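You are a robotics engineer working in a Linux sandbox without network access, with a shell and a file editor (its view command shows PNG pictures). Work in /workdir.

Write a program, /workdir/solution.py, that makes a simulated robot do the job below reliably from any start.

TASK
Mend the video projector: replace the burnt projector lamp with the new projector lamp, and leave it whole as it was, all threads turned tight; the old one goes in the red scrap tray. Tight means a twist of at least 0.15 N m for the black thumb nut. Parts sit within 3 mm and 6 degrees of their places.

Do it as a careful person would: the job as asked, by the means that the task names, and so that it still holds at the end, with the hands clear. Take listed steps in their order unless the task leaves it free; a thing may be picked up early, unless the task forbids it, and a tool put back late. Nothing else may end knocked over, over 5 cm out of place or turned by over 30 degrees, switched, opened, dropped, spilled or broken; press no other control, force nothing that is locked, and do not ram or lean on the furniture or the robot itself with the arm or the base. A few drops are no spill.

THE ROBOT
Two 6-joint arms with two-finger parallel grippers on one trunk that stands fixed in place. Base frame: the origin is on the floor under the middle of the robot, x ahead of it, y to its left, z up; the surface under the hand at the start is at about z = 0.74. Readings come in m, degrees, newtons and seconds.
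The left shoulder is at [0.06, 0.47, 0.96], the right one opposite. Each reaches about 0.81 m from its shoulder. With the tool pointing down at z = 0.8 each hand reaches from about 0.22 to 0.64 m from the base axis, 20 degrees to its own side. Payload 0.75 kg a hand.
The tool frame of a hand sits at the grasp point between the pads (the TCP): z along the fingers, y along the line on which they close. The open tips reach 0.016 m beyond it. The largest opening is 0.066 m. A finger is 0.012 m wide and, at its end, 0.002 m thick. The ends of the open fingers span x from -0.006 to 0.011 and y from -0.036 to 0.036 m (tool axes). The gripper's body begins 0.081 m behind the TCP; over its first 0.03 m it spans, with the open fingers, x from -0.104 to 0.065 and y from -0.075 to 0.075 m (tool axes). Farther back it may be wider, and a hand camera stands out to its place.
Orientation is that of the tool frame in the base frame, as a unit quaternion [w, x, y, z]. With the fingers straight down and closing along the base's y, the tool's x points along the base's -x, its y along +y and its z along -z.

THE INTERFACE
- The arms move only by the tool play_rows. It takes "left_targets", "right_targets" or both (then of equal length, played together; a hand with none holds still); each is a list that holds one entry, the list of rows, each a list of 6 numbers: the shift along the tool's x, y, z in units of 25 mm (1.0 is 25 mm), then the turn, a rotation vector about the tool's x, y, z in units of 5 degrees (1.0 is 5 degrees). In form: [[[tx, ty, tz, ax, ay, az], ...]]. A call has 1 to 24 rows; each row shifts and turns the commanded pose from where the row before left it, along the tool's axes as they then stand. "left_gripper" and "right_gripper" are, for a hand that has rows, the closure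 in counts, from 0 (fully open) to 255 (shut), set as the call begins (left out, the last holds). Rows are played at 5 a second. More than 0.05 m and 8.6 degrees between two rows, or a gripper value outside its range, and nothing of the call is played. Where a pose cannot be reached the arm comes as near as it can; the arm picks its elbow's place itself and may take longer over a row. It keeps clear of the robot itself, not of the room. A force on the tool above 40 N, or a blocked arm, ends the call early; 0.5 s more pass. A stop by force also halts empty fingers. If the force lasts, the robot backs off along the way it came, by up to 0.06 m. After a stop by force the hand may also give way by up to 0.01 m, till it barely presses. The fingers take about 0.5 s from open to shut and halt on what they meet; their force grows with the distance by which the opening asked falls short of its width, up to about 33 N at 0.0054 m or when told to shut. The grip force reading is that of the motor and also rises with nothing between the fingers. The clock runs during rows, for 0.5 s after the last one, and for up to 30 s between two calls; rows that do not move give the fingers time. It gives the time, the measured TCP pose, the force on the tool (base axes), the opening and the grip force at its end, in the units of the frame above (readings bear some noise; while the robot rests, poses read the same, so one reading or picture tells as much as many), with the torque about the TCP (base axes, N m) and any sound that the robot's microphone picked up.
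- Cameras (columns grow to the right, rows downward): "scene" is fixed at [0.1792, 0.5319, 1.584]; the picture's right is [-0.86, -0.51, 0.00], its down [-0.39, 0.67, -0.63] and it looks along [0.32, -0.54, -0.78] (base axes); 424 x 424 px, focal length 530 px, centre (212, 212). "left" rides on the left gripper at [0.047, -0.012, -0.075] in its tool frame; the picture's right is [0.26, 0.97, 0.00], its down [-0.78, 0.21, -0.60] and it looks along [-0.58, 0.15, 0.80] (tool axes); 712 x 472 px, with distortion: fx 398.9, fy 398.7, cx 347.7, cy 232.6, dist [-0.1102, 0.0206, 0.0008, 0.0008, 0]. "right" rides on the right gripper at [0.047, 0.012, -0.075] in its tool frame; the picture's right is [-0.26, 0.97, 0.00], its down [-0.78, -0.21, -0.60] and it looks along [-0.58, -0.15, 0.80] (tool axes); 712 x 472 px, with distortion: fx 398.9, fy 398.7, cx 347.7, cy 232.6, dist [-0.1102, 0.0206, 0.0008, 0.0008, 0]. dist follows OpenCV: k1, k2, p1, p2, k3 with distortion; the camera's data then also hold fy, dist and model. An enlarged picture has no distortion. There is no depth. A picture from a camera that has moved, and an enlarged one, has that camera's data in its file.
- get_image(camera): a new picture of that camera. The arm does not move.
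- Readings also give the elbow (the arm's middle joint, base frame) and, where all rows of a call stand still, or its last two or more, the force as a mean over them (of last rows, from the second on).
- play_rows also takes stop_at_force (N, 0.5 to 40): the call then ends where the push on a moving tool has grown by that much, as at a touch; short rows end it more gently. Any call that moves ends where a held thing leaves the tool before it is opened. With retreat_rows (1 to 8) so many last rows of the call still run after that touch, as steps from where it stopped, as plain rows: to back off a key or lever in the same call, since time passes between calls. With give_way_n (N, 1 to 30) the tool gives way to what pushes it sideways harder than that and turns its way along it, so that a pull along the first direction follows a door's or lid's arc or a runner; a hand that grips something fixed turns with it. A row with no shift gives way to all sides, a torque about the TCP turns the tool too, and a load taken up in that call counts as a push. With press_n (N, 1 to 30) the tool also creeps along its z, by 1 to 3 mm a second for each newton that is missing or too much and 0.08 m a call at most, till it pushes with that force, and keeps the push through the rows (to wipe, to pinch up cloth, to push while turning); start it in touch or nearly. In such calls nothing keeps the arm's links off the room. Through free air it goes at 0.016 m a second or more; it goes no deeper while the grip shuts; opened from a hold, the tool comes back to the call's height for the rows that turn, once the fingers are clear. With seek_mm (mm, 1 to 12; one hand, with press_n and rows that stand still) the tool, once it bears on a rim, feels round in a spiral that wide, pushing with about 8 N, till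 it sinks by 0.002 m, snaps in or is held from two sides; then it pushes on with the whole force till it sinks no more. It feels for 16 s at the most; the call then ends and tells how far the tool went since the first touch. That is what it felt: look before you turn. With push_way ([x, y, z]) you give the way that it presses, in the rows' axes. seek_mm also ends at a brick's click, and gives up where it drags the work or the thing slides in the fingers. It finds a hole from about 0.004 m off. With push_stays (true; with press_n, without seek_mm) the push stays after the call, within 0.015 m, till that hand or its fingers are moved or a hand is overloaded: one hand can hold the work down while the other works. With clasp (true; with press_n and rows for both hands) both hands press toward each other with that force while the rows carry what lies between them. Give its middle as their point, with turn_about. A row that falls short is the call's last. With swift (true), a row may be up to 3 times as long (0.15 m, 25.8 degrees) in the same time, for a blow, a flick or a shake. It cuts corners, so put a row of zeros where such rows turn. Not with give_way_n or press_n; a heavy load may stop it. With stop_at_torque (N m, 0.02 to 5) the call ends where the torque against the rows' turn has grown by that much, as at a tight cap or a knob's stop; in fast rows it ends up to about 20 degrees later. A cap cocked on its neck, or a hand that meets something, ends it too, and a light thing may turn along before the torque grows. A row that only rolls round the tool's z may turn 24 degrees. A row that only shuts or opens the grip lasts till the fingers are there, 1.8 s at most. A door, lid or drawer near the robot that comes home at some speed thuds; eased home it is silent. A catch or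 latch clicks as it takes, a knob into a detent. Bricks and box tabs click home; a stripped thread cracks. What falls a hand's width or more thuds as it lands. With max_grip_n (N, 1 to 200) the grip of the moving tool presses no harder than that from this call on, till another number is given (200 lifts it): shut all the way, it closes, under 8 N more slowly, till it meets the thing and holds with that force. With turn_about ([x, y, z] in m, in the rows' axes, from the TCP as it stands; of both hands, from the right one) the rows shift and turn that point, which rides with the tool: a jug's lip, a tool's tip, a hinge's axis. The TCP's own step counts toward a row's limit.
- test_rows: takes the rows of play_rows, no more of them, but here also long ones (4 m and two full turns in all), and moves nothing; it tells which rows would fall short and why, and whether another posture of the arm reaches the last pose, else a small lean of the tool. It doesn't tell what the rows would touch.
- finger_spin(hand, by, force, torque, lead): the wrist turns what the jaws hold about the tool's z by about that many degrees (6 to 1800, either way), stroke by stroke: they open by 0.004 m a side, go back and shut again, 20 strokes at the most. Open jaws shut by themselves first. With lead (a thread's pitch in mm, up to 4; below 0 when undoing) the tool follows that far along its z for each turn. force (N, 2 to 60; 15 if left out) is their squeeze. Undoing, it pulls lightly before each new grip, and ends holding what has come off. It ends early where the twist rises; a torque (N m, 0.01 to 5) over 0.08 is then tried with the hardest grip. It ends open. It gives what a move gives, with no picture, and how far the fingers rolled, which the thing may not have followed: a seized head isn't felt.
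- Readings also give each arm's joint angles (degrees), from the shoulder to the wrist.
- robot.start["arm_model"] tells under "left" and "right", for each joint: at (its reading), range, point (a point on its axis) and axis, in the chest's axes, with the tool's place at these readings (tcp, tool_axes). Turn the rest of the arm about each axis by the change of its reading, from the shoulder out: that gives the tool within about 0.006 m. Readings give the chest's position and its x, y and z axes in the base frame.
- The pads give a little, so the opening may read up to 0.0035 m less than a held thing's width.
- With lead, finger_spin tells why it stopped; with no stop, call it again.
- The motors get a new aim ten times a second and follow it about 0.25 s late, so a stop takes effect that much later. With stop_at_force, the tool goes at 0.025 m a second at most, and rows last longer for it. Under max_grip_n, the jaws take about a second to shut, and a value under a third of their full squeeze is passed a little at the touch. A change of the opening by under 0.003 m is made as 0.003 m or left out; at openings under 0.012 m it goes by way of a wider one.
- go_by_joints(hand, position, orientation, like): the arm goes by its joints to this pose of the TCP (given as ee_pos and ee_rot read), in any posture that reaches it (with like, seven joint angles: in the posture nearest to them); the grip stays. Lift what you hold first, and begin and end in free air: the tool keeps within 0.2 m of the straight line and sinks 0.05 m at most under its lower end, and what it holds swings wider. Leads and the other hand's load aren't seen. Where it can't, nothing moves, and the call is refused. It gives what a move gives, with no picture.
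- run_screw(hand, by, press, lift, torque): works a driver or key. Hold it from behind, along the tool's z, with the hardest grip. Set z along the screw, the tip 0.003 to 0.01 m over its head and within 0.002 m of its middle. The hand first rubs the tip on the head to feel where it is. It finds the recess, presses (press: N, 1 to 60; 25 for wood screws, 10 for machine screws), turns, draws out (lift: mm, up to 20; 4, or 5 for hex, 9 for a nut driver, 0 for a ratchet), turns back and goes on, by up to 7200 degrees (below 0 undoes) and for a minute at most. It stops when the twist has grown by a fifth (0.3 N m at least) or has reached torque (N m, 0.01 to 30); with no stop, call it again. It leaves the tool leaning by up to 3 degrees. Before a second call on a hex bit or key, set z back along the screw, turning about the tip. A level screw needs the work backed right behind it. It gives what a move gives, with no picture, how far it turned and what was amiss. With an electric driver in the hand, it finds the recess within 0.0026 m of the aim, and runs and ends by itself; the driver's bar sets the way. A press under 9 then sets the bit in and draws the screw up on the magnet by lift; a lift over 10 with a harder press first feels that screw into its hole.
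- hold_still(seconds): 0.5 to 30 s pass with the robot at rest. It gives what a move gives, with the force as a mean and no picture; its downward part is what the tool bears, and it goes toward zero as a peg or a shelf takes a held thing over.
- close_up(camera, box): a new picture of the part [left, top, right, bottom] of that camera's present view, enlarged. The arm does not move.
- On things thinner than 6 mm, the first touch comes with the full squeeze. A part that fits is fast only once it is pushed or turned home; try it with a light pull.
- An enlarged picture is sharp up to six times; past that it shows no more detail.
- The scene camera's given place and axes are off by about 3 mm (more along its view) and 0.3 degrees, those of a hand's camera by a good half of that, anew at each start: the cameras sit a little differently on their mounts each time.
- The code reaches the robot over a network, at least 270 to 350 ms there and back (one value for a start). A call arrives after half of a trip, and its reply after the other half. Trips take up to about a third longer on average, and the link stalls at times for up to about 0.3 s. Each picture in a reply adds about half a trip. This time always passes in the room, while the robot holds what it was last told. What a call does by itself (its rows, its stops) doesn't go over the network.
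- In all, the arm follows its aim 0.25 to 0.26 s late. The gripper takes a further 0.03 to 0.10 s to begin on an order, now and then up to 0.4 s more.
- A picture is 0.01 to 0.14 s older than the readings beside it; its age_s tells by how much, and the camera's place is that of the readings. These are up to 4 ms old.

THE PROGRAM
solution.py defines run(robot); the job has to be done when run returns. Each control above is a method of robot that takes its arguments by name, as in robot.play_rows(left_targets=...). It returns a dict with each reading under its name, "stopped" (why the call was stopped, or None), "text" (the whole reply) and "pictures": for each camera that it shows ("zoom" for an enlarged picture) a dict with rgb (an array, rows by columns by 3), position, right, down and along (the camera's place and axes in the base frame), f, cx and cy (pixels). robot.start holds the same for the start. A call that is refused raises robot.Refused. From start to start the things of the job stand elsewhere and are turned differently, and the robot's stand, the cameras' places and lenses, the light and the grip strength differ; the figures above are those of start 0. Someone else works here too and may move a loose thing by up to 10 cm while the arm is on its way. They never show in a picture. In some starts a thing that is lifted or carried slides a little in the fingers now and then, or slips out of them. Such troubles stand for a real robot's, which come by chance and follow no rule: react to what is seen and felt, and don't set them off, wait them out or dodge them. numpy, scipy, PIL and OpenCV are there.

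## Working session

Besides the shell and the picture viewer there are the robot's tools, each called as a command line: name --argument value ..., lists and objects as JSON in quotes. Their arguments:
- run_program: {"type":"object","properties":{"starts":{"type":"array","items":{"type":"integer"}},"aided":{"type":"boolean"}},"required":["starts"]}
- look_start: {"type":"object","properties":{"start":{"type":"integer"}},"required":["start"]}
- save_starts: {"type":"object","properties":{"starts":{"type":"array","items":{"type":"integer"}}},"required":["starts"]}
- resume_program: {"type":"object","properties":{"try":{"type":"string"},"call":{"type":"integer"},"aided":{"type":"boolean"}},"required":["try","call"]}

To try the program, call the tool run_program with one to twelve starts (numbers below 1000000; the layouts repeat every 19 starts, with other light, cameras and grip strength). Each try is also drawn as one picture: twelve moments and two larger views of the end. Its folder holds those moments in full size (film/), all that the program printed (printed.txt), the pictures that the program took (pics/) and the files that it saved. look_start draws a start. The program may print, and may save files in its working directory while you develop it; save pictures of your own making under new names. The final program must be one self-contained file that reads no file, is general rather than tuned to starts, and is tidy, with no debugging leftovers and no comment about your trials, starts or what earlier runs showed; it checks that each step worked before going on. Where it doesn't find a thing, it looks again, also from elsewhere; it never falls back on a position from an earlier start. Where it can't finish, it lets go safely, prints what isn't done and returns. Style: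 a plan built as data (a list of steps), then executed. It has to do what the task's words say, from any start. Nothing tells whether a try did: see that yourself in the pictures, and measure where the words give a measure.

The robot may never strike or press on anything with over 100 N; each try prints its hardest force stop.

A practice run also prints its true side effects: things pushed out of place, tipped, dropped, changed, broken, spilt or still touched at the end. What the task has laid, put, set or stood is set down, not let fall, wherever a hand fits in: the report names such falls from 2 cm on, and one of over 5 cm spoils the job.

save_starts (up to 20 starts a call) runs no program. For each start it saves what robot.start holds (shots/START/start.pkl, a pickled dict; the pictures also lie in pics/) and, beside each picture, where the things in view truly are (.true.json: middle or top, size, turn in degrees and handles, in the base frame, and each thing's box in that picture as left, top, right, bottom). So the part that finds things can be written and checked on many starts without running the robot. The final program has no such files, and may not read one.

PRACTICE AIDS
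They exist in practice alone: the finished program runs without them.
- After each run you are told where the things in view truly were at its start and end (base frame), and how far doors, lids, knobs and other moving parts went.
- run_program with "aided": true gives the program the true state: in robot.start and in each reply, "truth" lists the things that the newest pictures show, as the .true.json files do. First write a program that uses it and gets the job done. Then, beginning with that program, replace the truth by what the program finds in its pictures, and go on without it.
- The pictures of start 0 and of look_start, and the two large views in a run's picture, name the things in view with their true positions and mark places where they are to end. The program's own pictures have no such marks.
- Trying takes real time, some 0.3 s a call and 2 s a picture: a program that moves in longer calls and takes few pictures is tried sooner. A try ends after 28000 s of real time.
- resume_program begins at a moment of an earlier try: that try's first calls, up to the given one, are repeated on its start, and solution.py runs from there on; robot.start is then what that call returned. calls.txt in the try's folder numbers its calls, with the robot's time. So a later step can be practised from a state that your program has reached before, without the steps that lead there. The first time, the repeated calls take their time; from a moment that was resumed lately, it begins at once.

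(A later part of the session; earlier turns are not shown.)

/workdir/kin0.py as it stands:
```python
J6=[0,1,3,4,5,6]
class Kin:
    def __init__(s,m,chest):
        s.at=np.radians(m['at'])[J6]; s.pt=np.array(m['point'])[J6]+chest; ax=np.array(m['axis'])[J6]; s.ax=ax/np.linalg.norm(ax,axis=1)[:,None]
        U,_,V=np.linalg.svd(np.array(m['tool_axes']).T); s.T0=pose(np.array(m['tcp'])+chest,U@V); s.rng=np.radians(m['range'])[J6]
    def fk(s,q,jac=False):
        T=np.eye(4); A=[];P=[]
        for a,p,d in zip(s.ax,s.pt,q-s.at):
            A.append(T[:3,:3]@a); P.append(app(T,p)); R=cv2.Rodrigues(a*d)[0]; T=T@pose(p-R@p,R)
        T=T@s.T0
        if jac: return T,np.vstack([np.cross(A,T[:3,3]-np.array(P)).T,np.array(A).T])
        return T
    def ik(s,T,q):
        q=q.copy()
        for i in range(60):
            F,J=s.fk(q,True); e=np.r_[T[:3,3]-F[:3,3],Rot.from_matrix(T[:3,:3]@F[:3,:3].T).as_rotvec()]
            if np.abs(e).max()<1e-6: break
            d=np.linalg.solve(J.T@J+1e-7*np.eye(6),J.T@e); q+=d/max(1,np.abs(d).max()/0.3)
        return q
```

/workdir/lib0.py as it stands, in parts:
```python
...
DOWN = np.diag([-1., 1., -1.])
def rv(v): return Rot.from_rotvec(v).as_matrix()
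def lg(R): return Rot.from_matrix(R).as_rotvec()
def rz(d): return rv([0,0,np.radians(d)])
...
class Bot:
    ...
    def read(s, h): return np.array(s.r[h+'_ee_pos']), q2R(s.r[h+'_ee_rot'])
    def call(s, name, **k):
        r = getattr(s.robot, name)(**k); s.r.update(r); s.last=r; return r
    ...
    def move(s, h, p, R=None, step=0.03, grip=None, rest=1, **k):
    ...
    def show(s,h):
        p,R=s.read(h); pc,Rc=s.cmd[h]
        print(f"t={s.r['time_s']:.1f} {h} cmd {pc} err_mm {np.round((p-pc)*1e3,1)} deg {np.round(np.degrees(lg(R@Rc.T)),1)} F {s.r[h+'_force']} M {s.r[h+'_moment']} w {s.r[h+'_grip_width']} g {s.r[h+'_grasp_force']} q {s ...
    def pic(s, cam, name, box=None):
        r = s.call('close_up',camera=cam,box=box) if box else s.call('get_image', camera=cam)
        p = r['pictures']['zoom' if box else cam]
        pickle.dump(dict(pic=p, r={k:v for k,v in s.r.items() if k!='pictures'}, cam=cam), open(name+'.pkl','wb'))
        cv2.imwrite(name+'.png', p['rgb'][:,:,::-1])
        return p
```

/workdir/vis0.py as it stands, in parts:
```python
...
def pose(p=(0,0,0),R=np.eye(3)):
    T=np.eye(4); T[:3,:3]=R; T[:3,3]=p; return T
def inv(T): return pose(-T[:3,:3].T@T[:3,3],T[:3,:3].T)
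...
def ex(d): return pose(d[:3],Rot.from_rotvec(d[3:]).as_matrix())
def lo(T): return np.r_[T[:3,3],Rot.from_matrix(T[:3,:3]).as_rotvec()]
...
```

run_program --starts '[3,8]'

```text
start 3: the program ran to its end; ended at 60 s after 50 calls; force stops 0; side effects: none; picture: runs/005_start3/film.png
truly, at the start (base frame, m): new projector lamp middle [0.457, 0.156, 0.786], turned -14.0 degrees; grey lamp cover middle [0.447, -0.135, 0.848], turned -90.0 degrees; black thumb nut middle [0.447, -0.079, 0.858], turned -90.0 degrees; black thumb nut middle [0.447, -0.191, 0.858], turned -90.0 degrees; red scrap tray top [0.497, -0.325, 0.756], turned 90.0 degrees; video projector middle [0.439, -0.08, 0.807], turned -90.0 degrees; red scrap tray middle [0.497, -0.325, 0.766], turned -90.0 degrees; green polish jar middle [0.272, 0.262, 0.769], turned -90.0 degrees; blue screen spray middle [0.272, -0.44, 0.795], turned -90.0 degrees; red screen brush middle [0.268, 0.322, 0.785], turned -90.0 degrees; blue job board middle [0.507, -0.09, 0.746], turned -90.0 degrees; yellow swab tube middle [0.268, -0.498, 0.78], turned -90.0 degrees; purple screen cloth middle [0.413, -0.5, 0.759], its own corners [[0.345, -0.41, 0.759], [0.418, -0.492, 0.741], [0.466, -0.546, 0.741], [0.441, -0.397, 0.74]], 24% lying open; projector leaflet middle [0.682, -0.09, 0.885], turned -90.0 degrees; orange dust blower middle [0.582, -0.455, 0.792], turned -90.0 degrees
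truly, at the end (base frame, m): new projector lamp middle [0.457, 0.156, 0.786], turned -14.0 degrees; grey lamp cover middle [0.447, -0.135, 0.848], turned -90.0 degrees; black thumb nut middle [0.447, -0.079, 0.858], turned -90.0 degrees; black thumb nut middle [0.447, -0.191, 0.858], turned -90.0 degrees; red scrap tray top [0.497, -0.325, 0.756], turned 90.0 degrees; video projector middle [0.439, -0.08, 0.807], turned -90.0 degrees; blue job board middle [0.507, -0.09, 0.746], turned -90.0 degrees; projector leaflet middle [0.682, -0.09, 0.885], turned -90.0 degrees; red scrap tray middle [0.497, -0.325, 0.766], turned -90.0 degrees; green polish jar middle [0.272, 0.262, 0.769], turned -90.0 degrees; red screen brush middle [0.268, 0.322, 0.785], turned -90.0 degrees; screen care caddy middle [0.452, 0.335, 0.755], turned -90.0 degrees; orange dust blower middle [0.582, -0.455, 0.792], turned -90.0 degrees
0.09] w 0.066 g 0.1 q [46.2, 52.2, 0.0, 34.3, -1.7, 93.1, 46.1]
t=45.5 right cmd [ 0.4595 -0.0602  0.9257] err_mm [  0.8  -0.2 -10.9] deg [-1.2  0.6  0. ] F [3.8, 4.3, -0.7] M [-0.05, -0.01, 0.0] w 0.066 g 0.0 q [46.2, 52.2, 0.0, 34.5, -1.6, 93.5, 46.1]
t=46.7 right cmd [ 0.4564 -0.0576  0.9243] err_mm [ 3.  -2.5 -8.1] deg [-1.1  0.4  0. ] F [5.0, 5.0, -0.1] M [-0.07, 0.04, 0.04] w 0.066 g 0.1 q [46.2, 52.2, 0.0, 34.2, -1.4, 93.8, 46.1]
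t=47.9 right cmd [ 0.4533 -0.0551  0.9229] err_mm [ 3.1 -2.7 -4.7] deg [-0.7  0.5  0. ] F [-5.6, -6.4, -1.7] M [0.09, -0.01, 0.1] w 0.066 g 0.1 q [46.4, 52.1, 0.0, 34.0, -0.7, 94.2, 46.3]
t=49.0 right cmd [ 0.4502 -0.0525  0.9214] err_mm [ 3.6 -1.1 -3.4] deg [-0.5 -0.1  0. ] F [6.3, 5.4, 1.7] M [-0.02, 0.08, 0.05] w 0.066 g 0.1 q [46.9, 52.2, 0.0, 33.8, -0.8, 93.9, 46.7]
t=50.1 right cmd [ 0.447 -0.05   0.92 ] err_mm [ 3.6 -2.  -2.4] deg [-0.3 -0.2  0. ] F [4.4, 4.7, 1.5] M [-0.07, 0.02, 0.12] w 0.066 g 0.0 q [47.1, 52.2, 0.0, 34.0, -0.3, 94.1, 47.0]
t=51.2 right cmd [ 0.4438 -0.0475  0.9186] err_mm [ 3.1 -3.1 -0.2] deg [-0.7  0.  -0.1] F [-7.9, -9.3, -1.4] M [0.0, -0.06, 0.11] w 0.066 g 0.0 q [47.3, 52.6, 0.0, 33.0, -0.1, 95.3, 47.3]
t=52.3 right cmd [ 0.4406 -0.045   0.9172] err_mm [ 3.4 -2.7  0.1] deg [-0.4 -0.  -0.2] F [-3.3, -3.4, 0.0] M [-0.03, 0.07, 0.08] w 0.066 g 0.0 q [47.6, 52.7, 0.0, 32.9, 0.3, 95.3, 47.7]
t=53.4 right cmd [ 0.4374 -0.0426  0.9158] err_mm [ 3.2 -2.7 -0.3] deg [-0.7 -0.  -0.2] F [-6.4, -7.4, -0.9] M [-0.01, -0.05, 0.08] w 0.066 g 0.1 q [48.0, 53.4, 0.0, 31.9, 0.5, 96.1, 48.1]
t=54.5 right cmd [ 0.4341 -0.0402  0.9144] err_mm [ 4.6 -1.6  1.1] deg [-0.2 -0.4 -0.2] F [1.9, 2.2, 2.5] M [-0.06, -0.02, 0.08] w 0.066 g 0.0 q [48.2, 53.5, 0.0, 31.8, 0.8, 95.8, 48.3]
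t=55.6 right cmd [ 0.4309 -0.0378  0.913 ] err_mm [ 4.  -1.3 -0.8] deg [-0.2 -0.4 -0.1] F [4.3, 3.7, 2.9] M [-0.07, 0.01, 0.08] w 0.066 g 0.0 q [48.6, 53.5, 0.0, 32.4, 1.1, 95.4, 48.6]
t=56.9 right cmd [ 0.4626 -0.0629  0.9272] err_mm [  0.1   1.3 -11.3] deg [-1.2  1.  -0.4] F [10.0, 11.5, 0.9] M [-0.03, 0.05, -0.03] w 0.066 g 0.0 q [46.0, 52.4, 0.0, 33.8, -1.7, 93.8, 46.2]
t=58.2 right cmd [ 0.4309 -0.0378  0.913 ] err_mm [ 0.4 -2.3 -0.1] deg [-0.5 -0.3  0.4] F [-7.3, -9.2, -1.6] M [0.03, -0.09, 0.05] w 0.066 g 0.1 q [48.9, 52.7, 0.0, 33.9, 0.9, 95.2, 48.4]
t=59.3 right cmd [ 0.447 -0.05   0.92 ] err_mm [ -1.4   0.7 -12.8] deg [-1.1  0.7 -0.3] F [10.1, 10.8, 1.2] M [0.04, 0.08, -0.1] w 0.066 g 0.1 q [47.6, 53.0, 0.0, 34.3, -0.2, 94.0, 47.8]

start 8: the program ran to its end; ended at 56 s after 50 calls; force stops 0; side effects: none; picture: runs/005_start8/film.png
truly, at the start (base frame, m): new projector lamp middle [0.492, 0.266, 0.786], turned -53.0 degrees; grey lamp cover middle [0.447, -0.035, 0.848], turned -90.0 degrees; black thumb nut middle [0.447, 0.021, 0.858], turned -90.0 degrees; black thumb nut middle [0.447, -0.091, 0.858], turned -90.0 degrees; red scrap tray top [0.497, -0.225, 0.756], turned 90.0 degrees; red scrap tray middle [0.497, -0.225, 0.766], turned -90.0 degrees; blue screen spray middle [0.272, -0.34, 0.795], turned -90.0 degrees; video projector middle [0.439, 0.02, 0.807], turned -90.0 degrees; yellow swab tube middle [0.268, -0.398, 0.78], turned -90.0 degrees; purple screen cloth middle [0.413, -0.4, 0.759], its own corners [[0.345, -0.31, 0.759], [0.418, -0.392, 0.741], [0.466, -0.446, 0.741], [0.441, -0.297, 0.74]], 24% lying open; orange dust blower middle [0.582, -0.355, 0.792], turned -90.0 degrees; blue job board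 middle [0.507, 0.01, 0.746], turned -90.0 degrees; green polish jar middle [0.272, 0.362, 0.769], turned -90.0 degrees; projector leaflet middle [0.682, 0.01, 0.885], turned -90.0 degrees; red screen brush middle [0.268, 0.422, 0.785], turned -90.0 degrees
truly, at the end (base frame, m): new projector lamp middle [0.492, 0.266, 0.786], turned -53.0 degrees; grey lamp cover middle [0.447, -0.035, 0.848], turned -90.0 degrees; black thumb nut middle [0.447, 0.021, 0.858], turned -90.0 degrees; black thumb nut middle [0.447, -0.091, 0.858], turned -90.0 degrees; red scrap tray top [0.497, -0.225, 0.756], turned 90.0 degrees; video projector middle [0.439, 0.02, 0.807], turned -90.0 degrees; blue job board middle [0.507, 0.01, 0.746], turned -90.0 degrees; red scrap tray middle [0.497, -0.225, 0.766], turned -90.0 degrees; projector leaflet middle [0.682, 0.01, 0.885], turned -90.0 degrees; orange dust blower middle [0.582, -0.355, 0.792], turned -90.0 degrees; blue screen spray middle [0.272, -0.34, 0.795], turned -90.0 degrees; purple screen cloth middle [0.413, -0.4, 0.759], its own corners [[0.345, -0.31, 0.759], [0.418, -0.392, 0.741], [0.466, -0.446, 0.741], [0.441, -0.297, 0.74]], 24% lying open; green polish jar middle [0.272, 0.362, 0.769], turned -90.0 degrees; red screen brush middle [0.268, 0.422, 0.785], turned -90.0 degrees
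661 g 0.0 q [46.1, 52.2, 0.0, 34.4, -1.4, 93.4, 45.8]
t=42.8 right cmd [ 0.4595 -0.0602  0.9257] err_mm [ 1.8 -0.7 -9.7] deg [-0.8  0.4  0.2] F [3.9, 4.3, -0.1] M [0.04, -0.02, 0.0] w 0.0661 g 0.1 q [46.1, 51.7, 0.0, 35.1, -1.4, 92.9, 45.8]
t=43.8 right cmd [ 0.4564 -0.0576  0.9243] err_mm [ 3.2 -3.  -6.8] deg [-0.8  0.5  0. ] F [-3.2, -3.4, -2.4] M [0.0, -0.03, 0.01] w 0.0661 g 0.0 q [46.1, 51.7, 0.0, 34.8, -1.1, 93.4, 45.9]
t=44.8 right cmd [ 0.4533 -0.0551  0.9229] err_mm [ 2.4 -2.3 -3.5] deg [-0.5  0.4  0. ] F [-6.5, -7.3, -2.6] M [0.0, -0.06, 0.1] w 0.0661 g 0.0 q [46.5, 51.7, 0.0, 34.4, -0.7, 93.9, 46.4]
t=45.9 right cmd [ 0.4502 -0.0525  0.9214] err_mm [ 2.3 -2.2  1.2] deg [-0.5  0.1 -0.1] F [-9.1, -9.3, -2.7] M [0.02, -0.1, 0.05] w 0.0661 g 0.0 q [46.8, 51.7, 0.0, 33.8, -0.6, 94.6, 46.8]
t=46.9 right cmd [ 0.447 -0.05   0.92 ] err_mm [ 2.7 -1.9  1.3] deg [-0.2  0.1 -0.1] F [-9.9, -9.8, -2.4] M [0.01, -0.08, 0.05] w 0.0661 g 0.2 q [47.0, 52.0, 0.0, 33.5, 0.0, 94.7, 47.1]
t=47.9 right cmd [ 0.4438 -0.0475  0.9186] err_mm [ 3.1 -0.3  0.7] deg [ 0.  -0.4 -0.1] F [3.6, 4.0, 2.9] M [-0.06, 0.0, 0.07] w 0.0661 g 0.0 q [47.5, 52.1, 0.0, 33.7, 0.0, 94.2, 47.6]
t=48.9 right cmd [ 0.4406 -0.045   0.9172] err_mm [ 2.6 -1.7  0.8] deg [-0.1 -0.4 -0.3] F [-3.9, -5.5, -1.0] M [0.02, -0.07, 0.03] w 0.0661 g 0.0 q [47.7, 52.1, 0.0, 34.0, 0.4, 94.4, 47.9]
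t=50.0 right cmd [ 0.4374 -0.0426  0.9158] err_mm [ 2.7 -2.2 -0.4] deg [-0.4 -0.  -0.2] F [-8.4, -10.0, -1.3] M [0.01, -0.07, -0.01] w 0.0661 g 0.0 q [48.0, 53.2, 0.0, 32.4, 0.7, 95.7, 48.1]
t=51.0 right cmd [ 0.4341 -0.0402  0.9144] err_mm [ 3.1 -0.1  1.4] deg [-0.2 -0.5  0.3] F [4.2, 4.2, 2.2] M [-0.08, 0.03, 0.07] w 0.0661 g 0.1 q [48.5, 53.3, 0.0, 32.1, 0.7, 95.6, 48.2]
t=52.0 right cmd [ 0.4309 -0.0378  0.913 ] err_mm [ 2.5 -1.   2.3] deg [-0.3 -0.4  0.1] F [-0.4, -1.0, 0.2] M [-0.06, -0.01, 0.05] w 0.0661 g 0.0 q [48.8, 53.4, 0.0, 32.1, 1.0, 96.0, 48.6]
t=53.2 right cmd [ 0.4626 -0.0629  0.9272] err_mm [  0.5  -0.  -11.9] deg [-0.7  0.9 -0.4] F [10.3, 10.1, 1.4] M [0.0, 0.07, -0.04] w 0.0661 g 0.1 q [45.8, 51.5, 0.0, 35.7, -1.4, 92.4, 46.1]
t=54.7 right cmd [ 0.4309 -0.0378  0.913 ] err_mm [ 0.  -0.6  0.5] deg [-0.2 -0.4  0.1] F [-5.4, -6.0, -0.4] M [-0.05, 0.02, 0.05] w 0.0661 g 0.1 q [48.9, 52.6, 0.0, 33.9, 1.1, 94.9, 48.8]
t=55.9 right cmd [ 0.447 -0.05   0.92 ] err_mm [ -2.1   0.2 -12.8] deg [-0.8  0.7 -0.2] F [9.4, 9.4, 0.3] M [-0.01, 0.03, -0.02] w 0.0661 g 0.0 q [47.5, 52.3, 0.0, 35.7, 0.0, 93.1, 47.6]
```

```bash
cd /workdir; cut -c1-92 runs/005_start3/L.txt; echo; cut -c1-50 runs/005_start8/L.txt | head -24
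```

```text
  1.50   0.39   0.46  -0.55   0.05   0.01   0.37  -0.47   0.92   2.32  -0.34   1.15  -0.08  
  1.20   0.06   0.10  -0.20   0.02  -0.31   0.16  -0.29   0.23   1.21  -0.18   0.79  -0.04  
  0.90  -0.27  -0.25   0.16  -0.07  -0.34  -0.24  -0.24   0.42   0.78   0.02   0.29   0.10  
  0.60  -0.30  -0.52   0.47  -0.37  -0.26  -0.28   0.03  -0.09  -1.07   0.12  -0.65   0.07  
  0.30  -0.16  -0.81   0.57  -0.42  -0.25  -0.22  -0.05   0.18  -1.52   0.11  -1.09   0.11  
  0.00  -0.47  -0.85   0.38   0.00   0.06  -0.58  -0.07   0.35  -1.61   0.01  -1.22   0.05  
 -0.30  -0.49  -0.91   0.54   0.08  -0.02  -0.64   0.11   0.27  -1.58   0.12  -1.18   0.07  
 -0.60  -0.37  -0.96   0.59  -0.32  -0.26  -0.60   0.14   0.36  -1.57   0.18  -1.20   0.10  
 -0.90  -0.37  -0.91   0.58  -0.25  -0.27  -0.28   0.25  -0.29  -2.10   0.27  -1.25   0.13  
 -1.20  -0.40  -0.76   0.40  -0.22  -0.05  -0.45   0.35  -0.07  -1.70   0.27  -1.06   0.11  
 -1.50  -0.38  -0.66   0.28  -0.15   0.00  -0.59   0.23  -0.01  -2.06   0.15  -1.35   0.06  
 -1.20  -0.03  -0.39   0.05  -0.01  -0.19  -0.17   0.11   0.65   0.70  -0.02   0.12  -0.03  
 -0.90   0.21  -0.02  -0.30   0.01   0.12   0.07   0.22   0.51   0.79   0.06   0.31  -0.04  
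 -0.60   0.20   0.26  -0.44   0.29   0.01   0.19  -0.19   0.26   1.66  -0.20   0.96  -0.09  
 -0.30   0.36   0.21  -0.24   0.04  -0.20   0.34  -0.14   0.51   2.10  -0.15   1.13  -0.07  
  0.00   0.27   0.23  -0.22   0.31  -0.20   0.26  -0.29   0.35   2.09  -0.24   1.22  -0.11  
  0.30   0.35   0.28  -0.22   0.07  -0.29   0.33   0.20   0.80   2.08   0.02   1.01  -0.05  
  0.60   0.19   0.34  -0.33   0.40  -0.11   0.16  -0.18   0.21   1.75  -0.18   1.07  -0.11  
  0.90   0.29   0.20  -0.18   0.18  -0.34   0.11  -0.24   0.58   2.17  -0.19   1.19  -0.08  
  1.20   0.10   0.33  -0.21   0.47  -0.12   0.03  -0.13   0.05   1.30  -0.23   0.93  -0.11  
  1.50   0.40   0.32  -0.22   0.25  -0.31   0.18  -0.01   0.59   2.00  -0.15   1.07  -0.09  
 -1.50  -0.06  -0.75   0.64  -0.53  -0.60  -0.11   0.08  -0.31  -2.09   0.18  -1.27   0.10  
  1.50   0.19   0.66  -0.75   0.21   0.04   0.34  -0.43   0.35   1.97  -0.26   1.17  -0.04  
  0.00  -0.45  -0.92   0.65   0.07  -0.46  -0.48  -0.06  -0.02  -1.94   0.07  -1.31   0.07  
  1.50  -0.13  -1.00   2.11   0.64  -1.41   0.13   0.20   0.29   1.39   0.01   1.66  -0.06  
  1.20  -0.39  -1.86   3.54   0.09  -2.35  -0.17   0.28   1.83   2.99   0.04   2.73   0.01  
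  0.90  -0.41  -2.40   2.98   0.12  -1.58  -0.60   0.26   0.14  -0.37   0.14  -0.61   0.04  
  0.60  -0.29  -2.58   2.79   0.25  -1.46  -0.32  -0.27  -1.43  -2.88  -0.01  -2.79   0.07  
  0.30  -0.41  -2.61   2.61   0.13  -1.39  -0.42   0.46  -0.97  -2.83   0.23  -3.04   0.07  
  0.00  -0.45  -2.97   3.11   0.32  -2.02  -0.42   0.73   1.22   0.49   0.31  -0.21   0.06  
 -0.30  -0.23  -2.61   2.68   0.06  -1.43  -0.20   0.21  -1.44  -2.95   0.13  -2.85   0.05  
 -0.60  -0.45  -2.35   2.07   0.27  -0.92  -0.39   0.62  -0.66  -2.75   0.25  -3.06   0.06  
 -0.90  -0.24  -2.55   2.52  -0.03  -1.63  -0.18  -0.04   1.59   1.58   0.06   0.95   0.07  
 -1.20  -0.41  -2.81   2.84   0.17  -1.83  -0.31   0.03   0.63  -0.38   0.08  -0.89   0.08  
 -1.50  -0.37  -2.24   1.87   0.29  -0.84  -0.27   0.07  -1.37  -3.00   0.04  -2.87   0.09  
 -1.20  -0.08  -1.85   1.43   0.42  -0.81   0.01   0.16   0.17  -0.81   0.01  -1.12  -0.00  
 -0.90   0.22  -1.52   1.35   0.48  -0.84   0.31  -0.01  -0.17  -1.17  -0.04  -1.33  -0.04  
 -0.60   0.37  -1.34   1.66   0.13  -1.18   0.42  -0.13   1.26   1.95  -0.01   1.62  -0.10  
 -0.30   0.19  -1.10   1.44   0.43  -0.58   0.24  -0.45  -1.25  -1.91  -0.13  -1.58  -0.05  
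  0.00   0.26  -0.55   0.59   0.40  -0.13   0.29   0.12  -1.07  -1.54  -0.03  -1.22  -0.12  
  0.30   0.29  -0.78   1.45   0.43  -1.19   0.18  -0.17   1.27   2.53  -0.13   2.39  -0.11  
  0.60   0.32  -0.63   1.24   0.31  -0.88   0.18   0.17   0.27   0.91   0.07   1.02  -0.08  
  0.90   0.25  -1.01   1.88   0.50  -1.41   0.09  -0.02   0.92   1.96  -0.08   1.92  -0.08  
  1.20   0.28  -0.79   1.74   0.48  -0.84   0.10   0.10  -1.53  -1.22  -0.03  -0.54  -0.08  
  1.50   0.24  -0.65   1.10   0.43  -0.35   0.15  -0.39  -1.87  -1.79  -0.18  -1.05  -0.08  
 -1.50  -0.13  -2.58   2.76   0.12  -1.72  -0.47   0.52  -1.13  -2.94   0.17  -2.98   0.03  
  1.50  -0.02   0.31  -0.61   0.57   0.07   0.37  -0.23   1.38   2.52  -0.16   2.25  -0.05  
  0.00  -0.24  -1.62   0.63   0.26  -0.33  -0.57  -0.18  -1.44  -3.07   0.05  -2.92   0.10  

  1.50   0.12   0.54  -0.75   0.00   0.30   0.12  
  1.20  -0.13   0.26  -0.46  -0.40   0.05  -0.09  
  0.90  -0.44   0.02  -0.19  -0.14   0.07  -0.38  
  0.60  -0.21  -0.26   0.08  -0.47  -0.07  -0.14  
  0.30  -0.39  -0.58   0.19  -0.29   0.09  -0.39  
  0.00  -0.14  -0.88   0.40  -0.51  -0.04  -0.05  
 -0.30  -0.21  -0.85   0.51  -0.54  -0.09  -0.11  
 -0.60  -0.23  -0.66   0.27  -0.50   0.14  -0.15  
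 -0.90  -0.30  -1.03   0.69  -0.42  -0.30  -0.26  
 -1.20  -0.31  -0.82   0.36  -0.22   0.05  -0.48  
 -1.50  -0.46  -0.70   0.28  -0.42   0.07  -0.55  
 -1.20  -0.09  -0.36  -0.05  -0.13   0.35  -0.18  
 -0.90   0.17  -0.06  -0.38   0.01   0.23   0.14  
 -0.60   0.46   0.28  -0.73  -0.42   0.55   0.62  
 -0.30   0.38   0.57  -0.92  -0.21   0.39   0.46  
  0.00   0.33   0.64  -0.79  -0.21   0.27   0.53  
  0.30   0.38   0.61  -0.88  -0.11   0.40   0.66  
  0.60   0.24   0.81  -1.03   0.12   0.57  -0.02  
  0.90   0.38   0.58  -0.70  -0.20   0.32   0.24  
  1.20   0.28   0.56  -0.73  -0.11   0.39   0.21  
  1.50   0.29   0.62  -0.82  -0.13   0.51   0.23  
 -1.50  -0.15  -0.70   0.49  -0.33  -0.20  -0.28  
  1.50   0.13   0.50  -0.65   0.01   0.23   0.25  
  0.00  -0.01  -0.52  -0.03  -0.65   0.25   0.14  
```

```bash
cd /workdir; python3 -c "
import numpy as np
np.set_printoptions(precision=2,suppress=True,linewidth=200)
for s in (3,8):
    L=np.loadtxt(f'runs/005_start{s}/L.txt'); e=L[:,1:7]+L[:,13:19]
    print(np.c_[L[:24,0],e[:24],e[24:]])
    print('ik-read',L[:24,13:].mean(0),L[:24,13:].std(0),L[24:,13:].mean(0),L[24:,13:].std(0))
"
```

```text
[[ 1.5   0.41  0.43 -0.56  0.13 -0.03  0.46 -0.16 -0.92  2.    0.73 -1.33  0.1 ]
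 [ 1.2   0.1   0.03 -0.16 -0.08 -0.33  0.15 -0.36 -1.92  3.59  0.13 -2.44 -0.19]
 [ 0.9  -0.2  -0.27  0.15 -0.07 -0.33 -0.15 -0.36 -2.32  2.8   0.13 -1.44 -0.5 ]
 [ 0.6  -0.29 -0.57  0.45 -0.38 -0.23 -0.25 -0.26 -2.62  2.89  0.23 -1.54 -0.3 ]
 [ 0.3  -0.2  -0.77  0.55 -0.38 -0.23 -0.14 -0.36 -2.62  2.6   0.03 -1.44 -0.39]
 [ 0.   -0.4  -0.88  0.45 -0.08 -0.03 -0.44 -0.46 -2.82  2.79  0.34 -1.84 -0.39]
 [-0.3  -0.4  -0.87  0.55  0.02  0.07 -0.55 -0.16 -2.72  2.99  0.03 -1.63 -0.2 ]
 [-0.6  -0.39 -0.97  0.64 -0.27 -0.23 -0.55 -0.46 -2.42  2.19  0.23 -0.94 -0.4 ]
 [-0.9  -0.4  -0.88  0.55 -0.28 -0.13 -0.24 -0.26 -2.62  2.59  0.03 -1.74 -0.2 ]
 [-1.2  -0.4  -0.78  0.35 -0.18 -0.03 -0.44 -0.46 -2.91  2.99  0.23 -1.94 -0.3 ]
 [-1.5  -0.39 -0.67  0.34 -0.18 -0.03 -0.54 -0.36 -2.22  2.    0.23 -0.84 -0.29]
 [-1.2  -0.1  -0.37 -0.06  0.12 -0.13 -0.25 -0.06 -1.92  1.49  0.43 -0.94  0.  ]
 [-0.9   0.21 -0.07 -0.25  0.02  0.17  0.06  0.24 -1.62  1.49  0.53 -0.94  0.31]
 [-0.6   0.2   0.22 -0.46  0.23 -0.03  0.25  0.34 -1.22  1.39  0.14 -1.04  0.4 ]
 [-0.3   0.4   0.23 -0.16  0.02 -0.23  0.35  0.14 -1.02  1.3   0.53 -0.44  0.3 ]
 [ 0.    0.3   0.22 -0.25  0.22 -0.13  0.35  0.24 -0.72  0.8   0.33 -0.34  0.31]
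 [ 0.3   0.4   0.23 -0.15  0.13 -0.33  0.36  0.34 -0.82  1.49  0.43 -1.24  0.3 ]
 [ 0.6   0.2   0.32 -0.35  0.33 -0.03  0.16  0.34 -0.61  1.29  0.33 -0.94  0.2 ]
 [ 0.9   0.3   0.22 -0.16  0.22 -0.33  0.16  0.24 -1.02  1.99  0.43 -1.44  0.1 ]
 [ 1.2   0.11  0.33 -0.25  0.42 -0.13  0.15  0.34 -0.82  1.79  0.43 -0.83  0.2 ]
 [ 1.5   0.4   0.42 -0.35  0.22 -0.23  0.15  0.24 -0.52  0.89  0.43 -0.14  0.21]
 [-1.5  -0.09 -0.68  0.55 -0.38 -0.53 -0.25 -0.17 -2.42  2.49  0.23 -1.54 -0.39]
 [ 1.5   0.2   0.62 -0.66  0.22 -0.03  0.36 -0.06  0.28 -0.61  0.63  0.06  0.4 ]
 [ 0.   -0.4  -0.88  0.65  0.02 -0.43 -0.45 -0.26 -1.52  0.49  0.23 -0.24 -0.5 ]]
ik-read [ 0.01 -0.   -0.   -0.    0.02  0.03] [0.04 0.04 0.06 0.07 0.06 0.06] [ 0.    0.   -0.    0.01 -0.    0.03] [0.04 0.09 0.16 0.06 0.12 0.04]
[[ 1.5   0.09  0.62 -0.86 -0.08  0.37  0.13  0.03  0.44 -0.66  0.33  0.13  0.19]
 [ 1.2  -0.21  0.22 -0.45 -0.38 -0.03 -0.16 -0.27 -0.36  0.94  0.03 -0.97 -0.21]
 [ 0.9  -0.41 -0.08 -0.16 -0.17 -0.03 -0.36 -0.47 -0.66  1.24  0.13 -1.06 -0.21]
 [ 0.6  -0.21 -0.38  0.14 -0.48 -0.13 -0.16 -0.27 -0.95  1.85 -0.07 -1.46 -0.11]
 [ 0.3  -0.41 -0.58  0.24 -0.28  0.07 -0.36 -0.37 -1.25  1.55  0.03 -0.56 -0.11]
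 [ 0.   -0.11 -0.88  0.34 -0.57  0.07 -0.06 -0.17 -1.56  1.55  0.04 -0.66 -0.01]
 [-0.3  -0.21 -0.88  0.54 -0.57 -0.03 -0.16 -0.17 -1.66  1.04 -0.06 -0.46 -0.01]
 [-0.6  -0.21 -0.78  0.34 -0.57  0.07 -0.16 -0.17 -1.86  1.95 -0.37 -1.37 -0.01]
 [-0.9  -0.31 -0.99  0.54 -0.47 -0.13 -0.36 -0.27 -1.86  1.44 -0.07 -0.46 -0.01]
 [-1.2  -0.21 -0.79  0.34 -0.38 -0.03 -0.26 -0.27 -2.16  1.74  0.03 -1.06 -0.21]
 [-1.5  -0.41 -0.68  0.24 -0.47  0.07 -0.46 -0.27 -2.26  1.94 -0.07 -1.17  0.  ]
 [-1.2  -0.11 -0.38 -0.06 -0.18  0.37 -0.06  0.03 -1.46  0.95  0.23 -0.37  0.29]
 [-0.9   0.19 -0.08 -0.36 -0.08  0.27  0.24  0.33 -1.15  0.94  0.23 -0.56  0.49]
 [-0.6   0.39  0.22 -0.66 -0.38  0.46  0.44  0.23 -0.85  1.04  0.13 -0.77  0.29]
 [-0.3   0.39  0.51 -0.96 -0.28  0.37  0.54  0.23 -0.56  1.35  0.34 -1.16  0.19]
 [ 0.    0.29  0.62 -0.76 -0.17  0.27  0.54  0.33 -0.56  1.35  0.03 -0.96  0.19]
 [ 0.3   0.39  0.62 -0.96 -0.07  0.37  0.54  0.13 -0.36  0.85  0.33 -0.17 -0.01]
 [ 0.6   0.29  0.82 -1.06  0.03  0.57  0.04  0.23 -0.05  0.25  0.24 -0.06 -0.01]
 [ 0.9   0.39  0.52 -0.66 -0.17  0.16  0.24  0.23 -0.86  1.55  0.24 -1.07  0.09]
 [ 1.2   0.29  0.52 -0.76 -0.07  0.37  0.14  0.03 -0.66  1.55  0.53 -0.67  0.29]
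 [ 1.5   0.29  0.62 -0.76  0.02  0.47  0.13  0.03 -0.46  1.24  0.53 -0.77  0.19]
 [-1.5  -0.11 -0.68  0.44 -0.38 -0.13 -0.16  0.03 -1.56  0.64 -0.06 -0.17 -0.31]
 [ 1.5   0.09  0.52 -0.66  0.03  0.26  0.14 -0.07  0.34 -0.56  0.43  0.33 -0.01]
 [ 0.   -0.01 -0.59  0.04 -0.57  0.16  0.04 -0.17 -0.85 -0.85  0.03  0.63 -0.31]]
ik-read [ 0.   -0.02 -0.   -0.02 -0.01 -0.  ] [0.04 0.05 0.06 0.07 0.07 0.09] [-0.   -0.04  0.05 -0.01 -0.02 -0.  ] [0.04 0.12 0.21 0.05 0.15 0.05]
```

```bash
cd /workdir; sed -i 's/^        print(f"t=/        log(f"t=/; s/^DOWN = /def log(*a):\n    with open("log.txt","a") as f: print(*a,file=f)\nDOWN = /' lib0.py; cat > e1.py <<'EOF'
def run(robot):
    b=Bot(robot); h='right'; K=Kin(robot.start['arm_model'][h],np.array([0,0,0.96])); L=[]
    def qm(): return K.ik(pose(*b.read(h)),np.radians(b.r[h+'_joint angles'])[J6])
    def rec(tag):
        L.append([tag,b.r['time_s'],*((b.read(h)[0]-b.cmd[h][0])*1e3),*((b.read(h)[0]-P)*1e3),*b.r[h+'_force'],*np.array(b.r[h+'_joint angles'])[J6]])
    P=np.array([0.447,-0.191,0.92])
    b.move(h,P,DOWN); rec(0)
    for i in range(4): b.move(h,P,DOWN,rest=3); rec(1)
    for i in range(2): b.call('hold_still',seconds=3); rec(2)
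    u=np.array([-0.585,0.811,0])
    for i in range(16): b.move(h,P+u*0.0005*(i+1),DOWN,rest=0); rec(3)
    for rep in range(6):
        P1=P+np.random.RandomState(rep).uniform(-1,1,3)*0.02; b.move(h,P1,DOWN); q0=K.ik(pose(P,DOWN),qm())
        rows=[]
        for a in [1.4,1.4,-1.1,-1.1,0.9,0.9,-0.7,-0.7,0.55,0.55,-0.4,-0.4,0.25,0.25,0]:
            T=K.fk(q0+np.radians(a)*np.array([0.6,1,-1,0.6,0.6,0.6])); rows+=b.rows(h,T[:3,3],T[:3,:3],n=1); b.cmd[h]=(T[:3,3],T[:3,:3])
        b.call('play_rows',right_targets=[np.array(rows).tolist()]); rec(4)
    np.savetxt('L.txt',L,'%5.1f')
EOF
cat lib0.py vis0.py kin0.py e1.py > solution.py
```

```text
(no output)
```

run_program --starts '[3]'

```text
start 3: the program ran to its end; ended at 66 s after 35 calls; force stops 0; side effects: none; picture: runs/006_start3/film.png
truly, at the start (base frame, m): new projector lamp middle [0.457, 0.156, 0.786], turned -14.0 degrees; grey lamp cover middle [0.447, -0.135, 0.848], turned -90.0 degrees; black thumb nut middle [0.447, -0.079, 0.858], turned -90.0 degrees; black thumb nut middle [0.447, -0.191, 0.858], turned -90.0 degrees; red scrap tray top [0.497, -0.325, 0.756], turned 90.0 degrees; video projector middle [0.439, -0.08, 0.807], turned -90.0 degrees; red scrap tray middle [0.497, -0.325, 0.766], turned -90.0 degrees; green polish jar middle [0.272, 0.262, 0.769], turned -90.0 degrees; blue screen spray middle [0.272, -0.44, 0.795], turned -90.0 degrees; red screen brush middle [0.268, 0.322, 0.785], turned -90.0 degrees; blue job board middle [0.507, -0.09, 0.746], turned -90.0 degrees; yellow swab tube middle [0.268, -0.498, 0.78], turned -90.0 degrees; purple screen cloth middle [0.413, -0.5, 0.759], its own corners [[0.345, -0.41, 0.759], [0.418, -0.492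, 0.741], [0.466, -0.546, 0.741], [0.441, -0.397, 0.74]], 24% lying open; projector leaflet middle [0.682, -0.09, 0.885], turned -90.0 degrees; orange dust blower middle [0.582, -0.455, 0.792], turned -90.0 degrees
truly, at the end (base frame, m): new projector lamp middle [0.457, 0.156, 0.786], turned -14.0 degrees; grey lamp cover middle [0.447, -0.135, 0.848], turned -90.0 degrees; black thumb nut middle [0.447, -0.079, 0.858], turned -90.0 degrees; black thumb nut middle [0.447, -0.191, 0.858], turned -90.0 degrees; red scrap tray top [0.497, -0.325, 0.756], turned 90.0 degrees; video projector middle [0.439, -0.08, 0.807], turned -90.0 degrees; blue job board middle [0.507, -0.09, 0.746], turned -90.0 degrees; red scrap tray middle [0.497, -0.325, 0.766], turned -90.0 degrees; projector leaflet middle [0.682, -0.09, 0.885], turned -90.0 degrees; orange dust blower middle [0.582, -0.455, 0.792], turned -90.0 degrees; purple screen cloth middle [0.413, -0.5, 0.759], its own corners [[0.345, -0.41, 0.759], [0.418, -0.492, 0.741], [0.466, -0.546, 0.741], [0.441, -0.397, 0.74]], 24% lying open; green polish jar middle [0.272, 0.262, 0.769], turned -90.0 degrees; red screen brush middle [0.268, 0.322, 0.785], turned -90.0 degrees
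```

```bash
cd /workdir; cat runs/006_start3/L.txt
```

```text
  0.0   2.2  -1.8  -2.5   0.5  -1.8  -2.5   0.5  -5.6  -4.6  -0.5  35.7  26.5  79.3   0.0  74.7  35.6
  1.0   3.9  -1.6  -2.3   0.7  -1.6  -2.3   0.7  -5.0  -3.8  -1.0  35.7  26.5  79.2   0.0  74.7  35.6
  1.0   5.6  -1.4  -2.1   0.8  -1.4  -2.1   0.8  -4.7  -4.5  -0.3  35.7  26.5  79.2   0.0  74.7  35.7
  1.0   7.3  -1.2  -1.7   0.8  -1.2  -1.7   0.8  -5.1  -3.3   0.0  35.7  26.6  79.1   0.0  74.7  35.7
  1.0   9.0  -1.0  -1.6   0.9  -1.0  -1.6   0.9  -4.5  -2.9   0.2  35.7  26.6  79.1   0.0  74.7  35.7
  2.0  12.9  -0.7  -1.3   0.9  -0.7  -1.3   0.9  -2.9  -3.1   0.5  35.7  26.6  79.0   0.0  74.6  35.7
  2.0  16.7  -0.3  -1.3   1.1  -0.3  -1.3   1.1  -2.4  -2.7  -0.9  35.7  26.7  78.9  -0.1  74.6  35.7
  3.0  17.9   0.3  -1.4   1.0   0.0  -1.0   1.0  -1.3  -1.0   1.3  35.7  26.7  78.9  -0.1  74.5  35.7
  3.0  18.9   0.6  -1.8   1.0   0.0  -1.0   1.0  -1.7  -1.1  -0.3  35.7  26.7  78.9  -0.1  74.5  35.7
  3.0  20.1   0.9  -2.1   0.9   0.0  -0.9   0.9  -3.0  -3.2  -0.1  35.7  26.7  78.9  -0.1  74.5  35.9
  3.0  21.2   1.2  -2.4   0.9   0.0  -0.8   0.9  -2.5  -2.0   0.3  35.8  26.7  78.9  -0.1  74.5  35.9
  3.0  22.4   1.1  -2.1   1.1  -0.4  -0.1   1.1  -1.8  -1.6   0.2  35.8  26.7  78.9  -0.1  74.5  36.0
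  3.0  23.4   1.4  -2.4   1.0  -0.4   0.0   1.0  -1.8  -2.1   0.7  35.8  26.7  78.9  -0.1  74.5  36.1
  3.0  24.6   1.2  -2.4   1.0  -0.8   0.4   1.0  -2.6  -1.9  -0.9  35.9  26.7  78.9  -0.1  74.5  36.1
  3.0  25.7   1.3  -2.4   0.5  -1.0   0.8   0.5  -2.1  -2.3   0.0  36.0  26.7  78.8  -0.1  74.6  36.2
  3.0  26.8   1.6  -2.7   0.5  -1.0   0.9   0.5  -2.2  -2.2   0.0  36.0  26.7  78.8  -0.1  74.6  36.2
  3.0  27.9   1.7  -2.8   0.5  -1.2   1.3   0.5  -2.0  -2.1   0.7  36.1  26.8  78.8  -0.1  74.6  36.3
  3.0  28.9   1.2  -2.4   0.5  -2.0   2.1   0.5  -4.5  -3.3  -0.3  36.2  26.8  78.8  -0.1  74.6  36.4
  3.0  30.0   1.5  -2.7   0.5  -2.0   2.2   0.5  -4.2  -3.8  -0.3  36.2  26.8  78.8  -0.1  74.6  36.4
  3.0  31.1   1.6  -2.8   0.5  -2.2   2.5   0.5  -1.9  -2.6   0.3  36.2  26.8  78.8  -0.1  74.6  36.5
  3.0  32.2   2.0  -2.8   0.5  -2.1   2.9   0.5  -1.6  -2.7  -1.2  36.3  26.8  78.8  -0.1  74.6  36.5
  3.0  33.3   2.1  -2.9   0.5  -2.3   3.2   0.5  -2.7  -1.9   0.2  36.3  26.8  78.7  -0.1  74.6  36.6
  3.0  34.4   2.1  -3.1   0.4  -2.6   3.4   0.4  -1.9  -2.0  -0.1  36.3  26.8  78.7  -0.1  74.6  36.6
  4.0  39.6   0.2  -0.9  -3.5   0.2  -0.9  -3.5   1.3   1.4  -0.6  35.7  27.3  78.8   0.0  74.4  35.7
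  4.0  44.8  -0.9   0.2  -3.7  -0.9   0.2  -3.7  -1.7   0.0  -0.4  35.9  27.3  78.8  -0.1  74.5  35.8
  4.0  50.1  -2.2   0.0  -4.7  -2.2   0.0  -4.7  -3.1  -2.6  -1.5  35.9  27.4  78.8   0.1  74.9  35.9
  4.0  55.3   0.6   0.9  -4.9   0.6   0.9  -4.9   4.3   2.7   0.2  35.8  27.6  78.6   0.0  74.4  35.9
  4.0  60.5  -1.9  -0.7  -4.6  -1.9  -0.7  -4.6  -3.2  -2.4  -1.4  35.9  27.3  79.0  -0.1  74.6  35.9
  4.0  65.7   0.6   0.9  -2.7   0.6   0.9  -2.7  -0.5   0.0   0.4  35.9  27.4  78.5  -0.2  74.5  35.9
```

```bash
cd /workdir; cat > arm0.py <<'EOF'
BAND=np.radians([0.33,0.62,0.55,0.25,0.2,0.35])
class Arm:
    def __init__(s,b,h):
        s.b=b; s.h=h; s.K=Kin(b.robot.start['arm_model'][h],np.array([0,0,0.96])); s.qc=s.q(); s.Tc=s.T()
        g=np.radians([0,-0.25,0.1,0,0,0]); s.up=g+BAND; s.dn=g-BAND; s.RE=np.eye(3); s.DP=np.zeros(3)
    def T(s): return pose(*s.b.read(s.h))
    def q(s): return s.K.ik(s.T(),np.radians(s.b.r[s.h+'_joint angles'])[J6])
    def toread(s,T): return pose(T[:3,3]-s.DP,s.RE.T@T[:3,:3])
    def true(s): T=s.T(); return pose(T[:3,3]+s.DP,s.RE@T[:3,:3])
    def play(s,Ts,grip=None,**k):
        rows=[]
        for T in Ts:
            d=lo(inv(s.Tc)@T); rows.append([*(d[:3]/0.025),*(np.degrees(d[3:])/5)]); s.Tc=T
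        if grip is not None: k[s.h+'_gripper']=grip
        for i in range(0,len(rows),24):
            r=s.b.call('play_rows',**{s.h+'_targets':[np.round(rows[i:i+24],6).tolist()]},**k)
            if r['stopped']: log('STOP',r['stopped']); break
        return r
    def line(s,T0,T1,step=0.03,ang=7):
        d=lo(inv(T0)@T1); n=max(1,int(np.ceil(max(np.linalg.norm(d[:3])/step,np.degrees(np.linalg.norm(d[3:]))/ang))))
        return [T0@ex(d*(i+1)/n) for i in range(n)]
    def go(s,Tt,step=0.03,**k):
        T=s.toread(Tt); q=q0=s.q(); Ts=[]
        for W in s.line(s.T(),T,step):
            q1=s.K.ik(W,q); f=np.clip((q1-q0)/np.radians(0.06),-1,1); Ts.append(s.K.fk(q1+(s.up+s.dn)/2+f*(s.up-s.dn)/2)); q=q1
        r=s.play(Ts,**k)
        e=np.clip(q-s.q(),-0.01,0.01); a=(1+f)/2
        s.up+=e*a*0.7; s.dn+=e*(1-a)*0.7
        s.dn=np.minimum(s.dn,s.up-BAND)
        s.err=lo(s.T())[:3]-T[:3,3]
        log(f"t={s.b.r['time_s']:.1f}",s.h,'to',Tt[:3,3],'err',np.round(s.err*1e3,1),np.round(np.degrees(lg(s.T()[:3,:3]@T[:3,:3].T)),1),'F',s.b.r[s.h+'_force'],'w',s.b.r[s.h+'_grip_width'],'up',np.round(np.degrees(s.up),2),'dn',np.round(np.degrees(s.dn),2))
        return r
    def settle(s,Tt,tol=0.0006,n=6,**k):
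        for i in range(n):
            s.go(Tt,**k)
            if np.linalg.norm(s.err)<tol: break
    def roll(s,deg,rise=0,grip=None,pre=0,**k):
        n=int(np.ceil(abs(deg)/23)); T0=s.Tc
        return s.play([T0]*pre+[pose([0,0,rise*(i+1)/n])@T0@pose(R=rz(deg*(i+1)/n)) for i in range(n)],grip=grip,**k)
    def grip(s,c,n=3,**k): return s.play([s.Tc]*n,grip=c,**k)
    def st(s,tag=''):
        r=s.b.r; h=s.h; log(tag,f"t={r['time_s']:.1f}",np.round(s.true()[:3,3],4),'F',r[h+'_force'],'M',r[h+'_moment'],'w',r[h+'_grip_width'],'g',r[h+'_grasp_force'],'q6',r[h+'_joint angles'][6],[l for l in s.b.last['text'].split('\n') if not l.startswith(('left','right','chest','time'))])
EOF
cat > e1.py <<'EOF'
def run(robot):
    b=Bot(robot); h='right'; A=Arm(b,h)
    A.RE=rv(np.radians([-1.95,-1.4,-1.85])); A.DP=np.array([1.7,-1.0,-1.4])*1e-3
    A.go(pose([0.447,-0.191,0.90],DOWN),grip=110)
    A.roll(160-b.r[h+'_joint angles'][6]); R=A.true()[:3,:3]; yaw=np.degrees(lg(DOWN.T@R))[2]; R=DOWN@rz(yaw)
    A.settle(pose([0.447,-0.191,0.885],R))
    A.settle(pose([0.447,-0.191,0.870],R),step=0.005)
    b.pic(h,'a1'); A.st()
    for i in range(5):
        A.grip(255,max_grip_n=25); A.st('shut')
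        A.roll(-160,0.0005); A.st('half')
        A.roll(-160,0.0005); A.st('undo')
        A.grip(125); A.st('open'); b.pic(h,f'b{i}')
        A.roll(320); A.st('back')
    b.pic(h,'c')
EOF
cat lib0.py vis0.py kin0.py arm0.py e1.py > solution.py
```

```text
(no output)
```

run_program --starts '[3]'

```text
start 3: the program ran to its end; ended at 78 s after 42 calls; force stops 0; side effects: none; picture: runs/007_start3/film.png
truly, at the start (base frame, m): new projector lamp middle [0.457, 0.156, 0.786], turned -14.0 degrees; grey lamp cover middle [0.447, -0.135, 0.848], turned -90.0 degrees; black thumb nut middle [0.447, -0.079, 0.858], turned -90.0 degrees; black thumb nut middle [0.447, -0.191, 0.858], turned -90.0 degrees; red scrap tray top [0.497, -0.325, 0.756], turned 90.0 degrees; video projector middle [0.439, -0.08, 0.807], turned -90.0 degrees; red scrap tray middle [0.497, -0.325, 0.766], turned -90.0 degrees; green polish jar middle [0.272, 0.262, 0.769], turned -90.0 degrees; blue screen spray middle [0.272, -0.44, 0.795], turned -90.0 degrees; red screen brush middle [0.268, 0.322, 0.785], turned -90.0 degrees; blue job board middle [0.507, -0.09, 0.746], turned -90.0 degrees; yellow swab tube middle [0.268, -0.498, 0.78], turned -90.0 degrees; purple screen cloth middle [0.413, -0.5, 0.759], its own corners [[0.345, -0.41, 0.759], [0.418, -0.492, 0.741], [0.466, -0.546, 0.741], [0.441, -0.397, 0.74]], 24% lying open; projector leaflet middle [0.682, -0.09, 0.885], turned -90.0 degrees; orange dust blower middle [0.582, -0.455, 0.792], turned -90.0 degrees
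truly, at the end (base frame, m): new projector lamp middle [0.457, 0.156, 0.786], turned -14.0 degrees; grey lamp cover middle [0.447, -0.135, 0.848], turned -90.0 degrees; black thumb nut middle [0.447, -0.079, 0.858], turned -90.0 degrees; black thumb nut middle [0.447, -0.191, 0.862], turned 37.0 degrees; red scrap tray top [0.497, -0.325, 0.756], turned 90.0 degrees; video projector middle [0.439, -0.08, 0.807], turned -90.0 degrees; blue job board middle [0.507, -0.09, 0.746], turned -90.0 degrees; red scrap tray middle [0.497, -0.325, 0.766], turned -90.0 degrees; projector leaflet middle [0.682, -0.09, 0.885], turned -90.0 degrees; orange dust blower middle [0.582, -0.455, 0.792], turned -90.0 degrees; blue screen spray middle [0.272, -0.44, 0.795], turned -90.0 degrees; purple screen cloth middle [0.413, -0.5, 0.759], its own corners [[0.345, -0.41, 0.759], [0.418, -0.492, 0.741], [0.466, -0.546, 0.741], [0.441, -0.397, 0.74]], 24% lying open; green polish jar middle [0.272, 0.262, 0.769], turned -90.0 degrees; yellow swab tube middle [0.268, -0.498, 0.78], turned -90.0 degrees; red screen brush middle [0.268, 0.322, 0.785], turned -90.0 degrees
```

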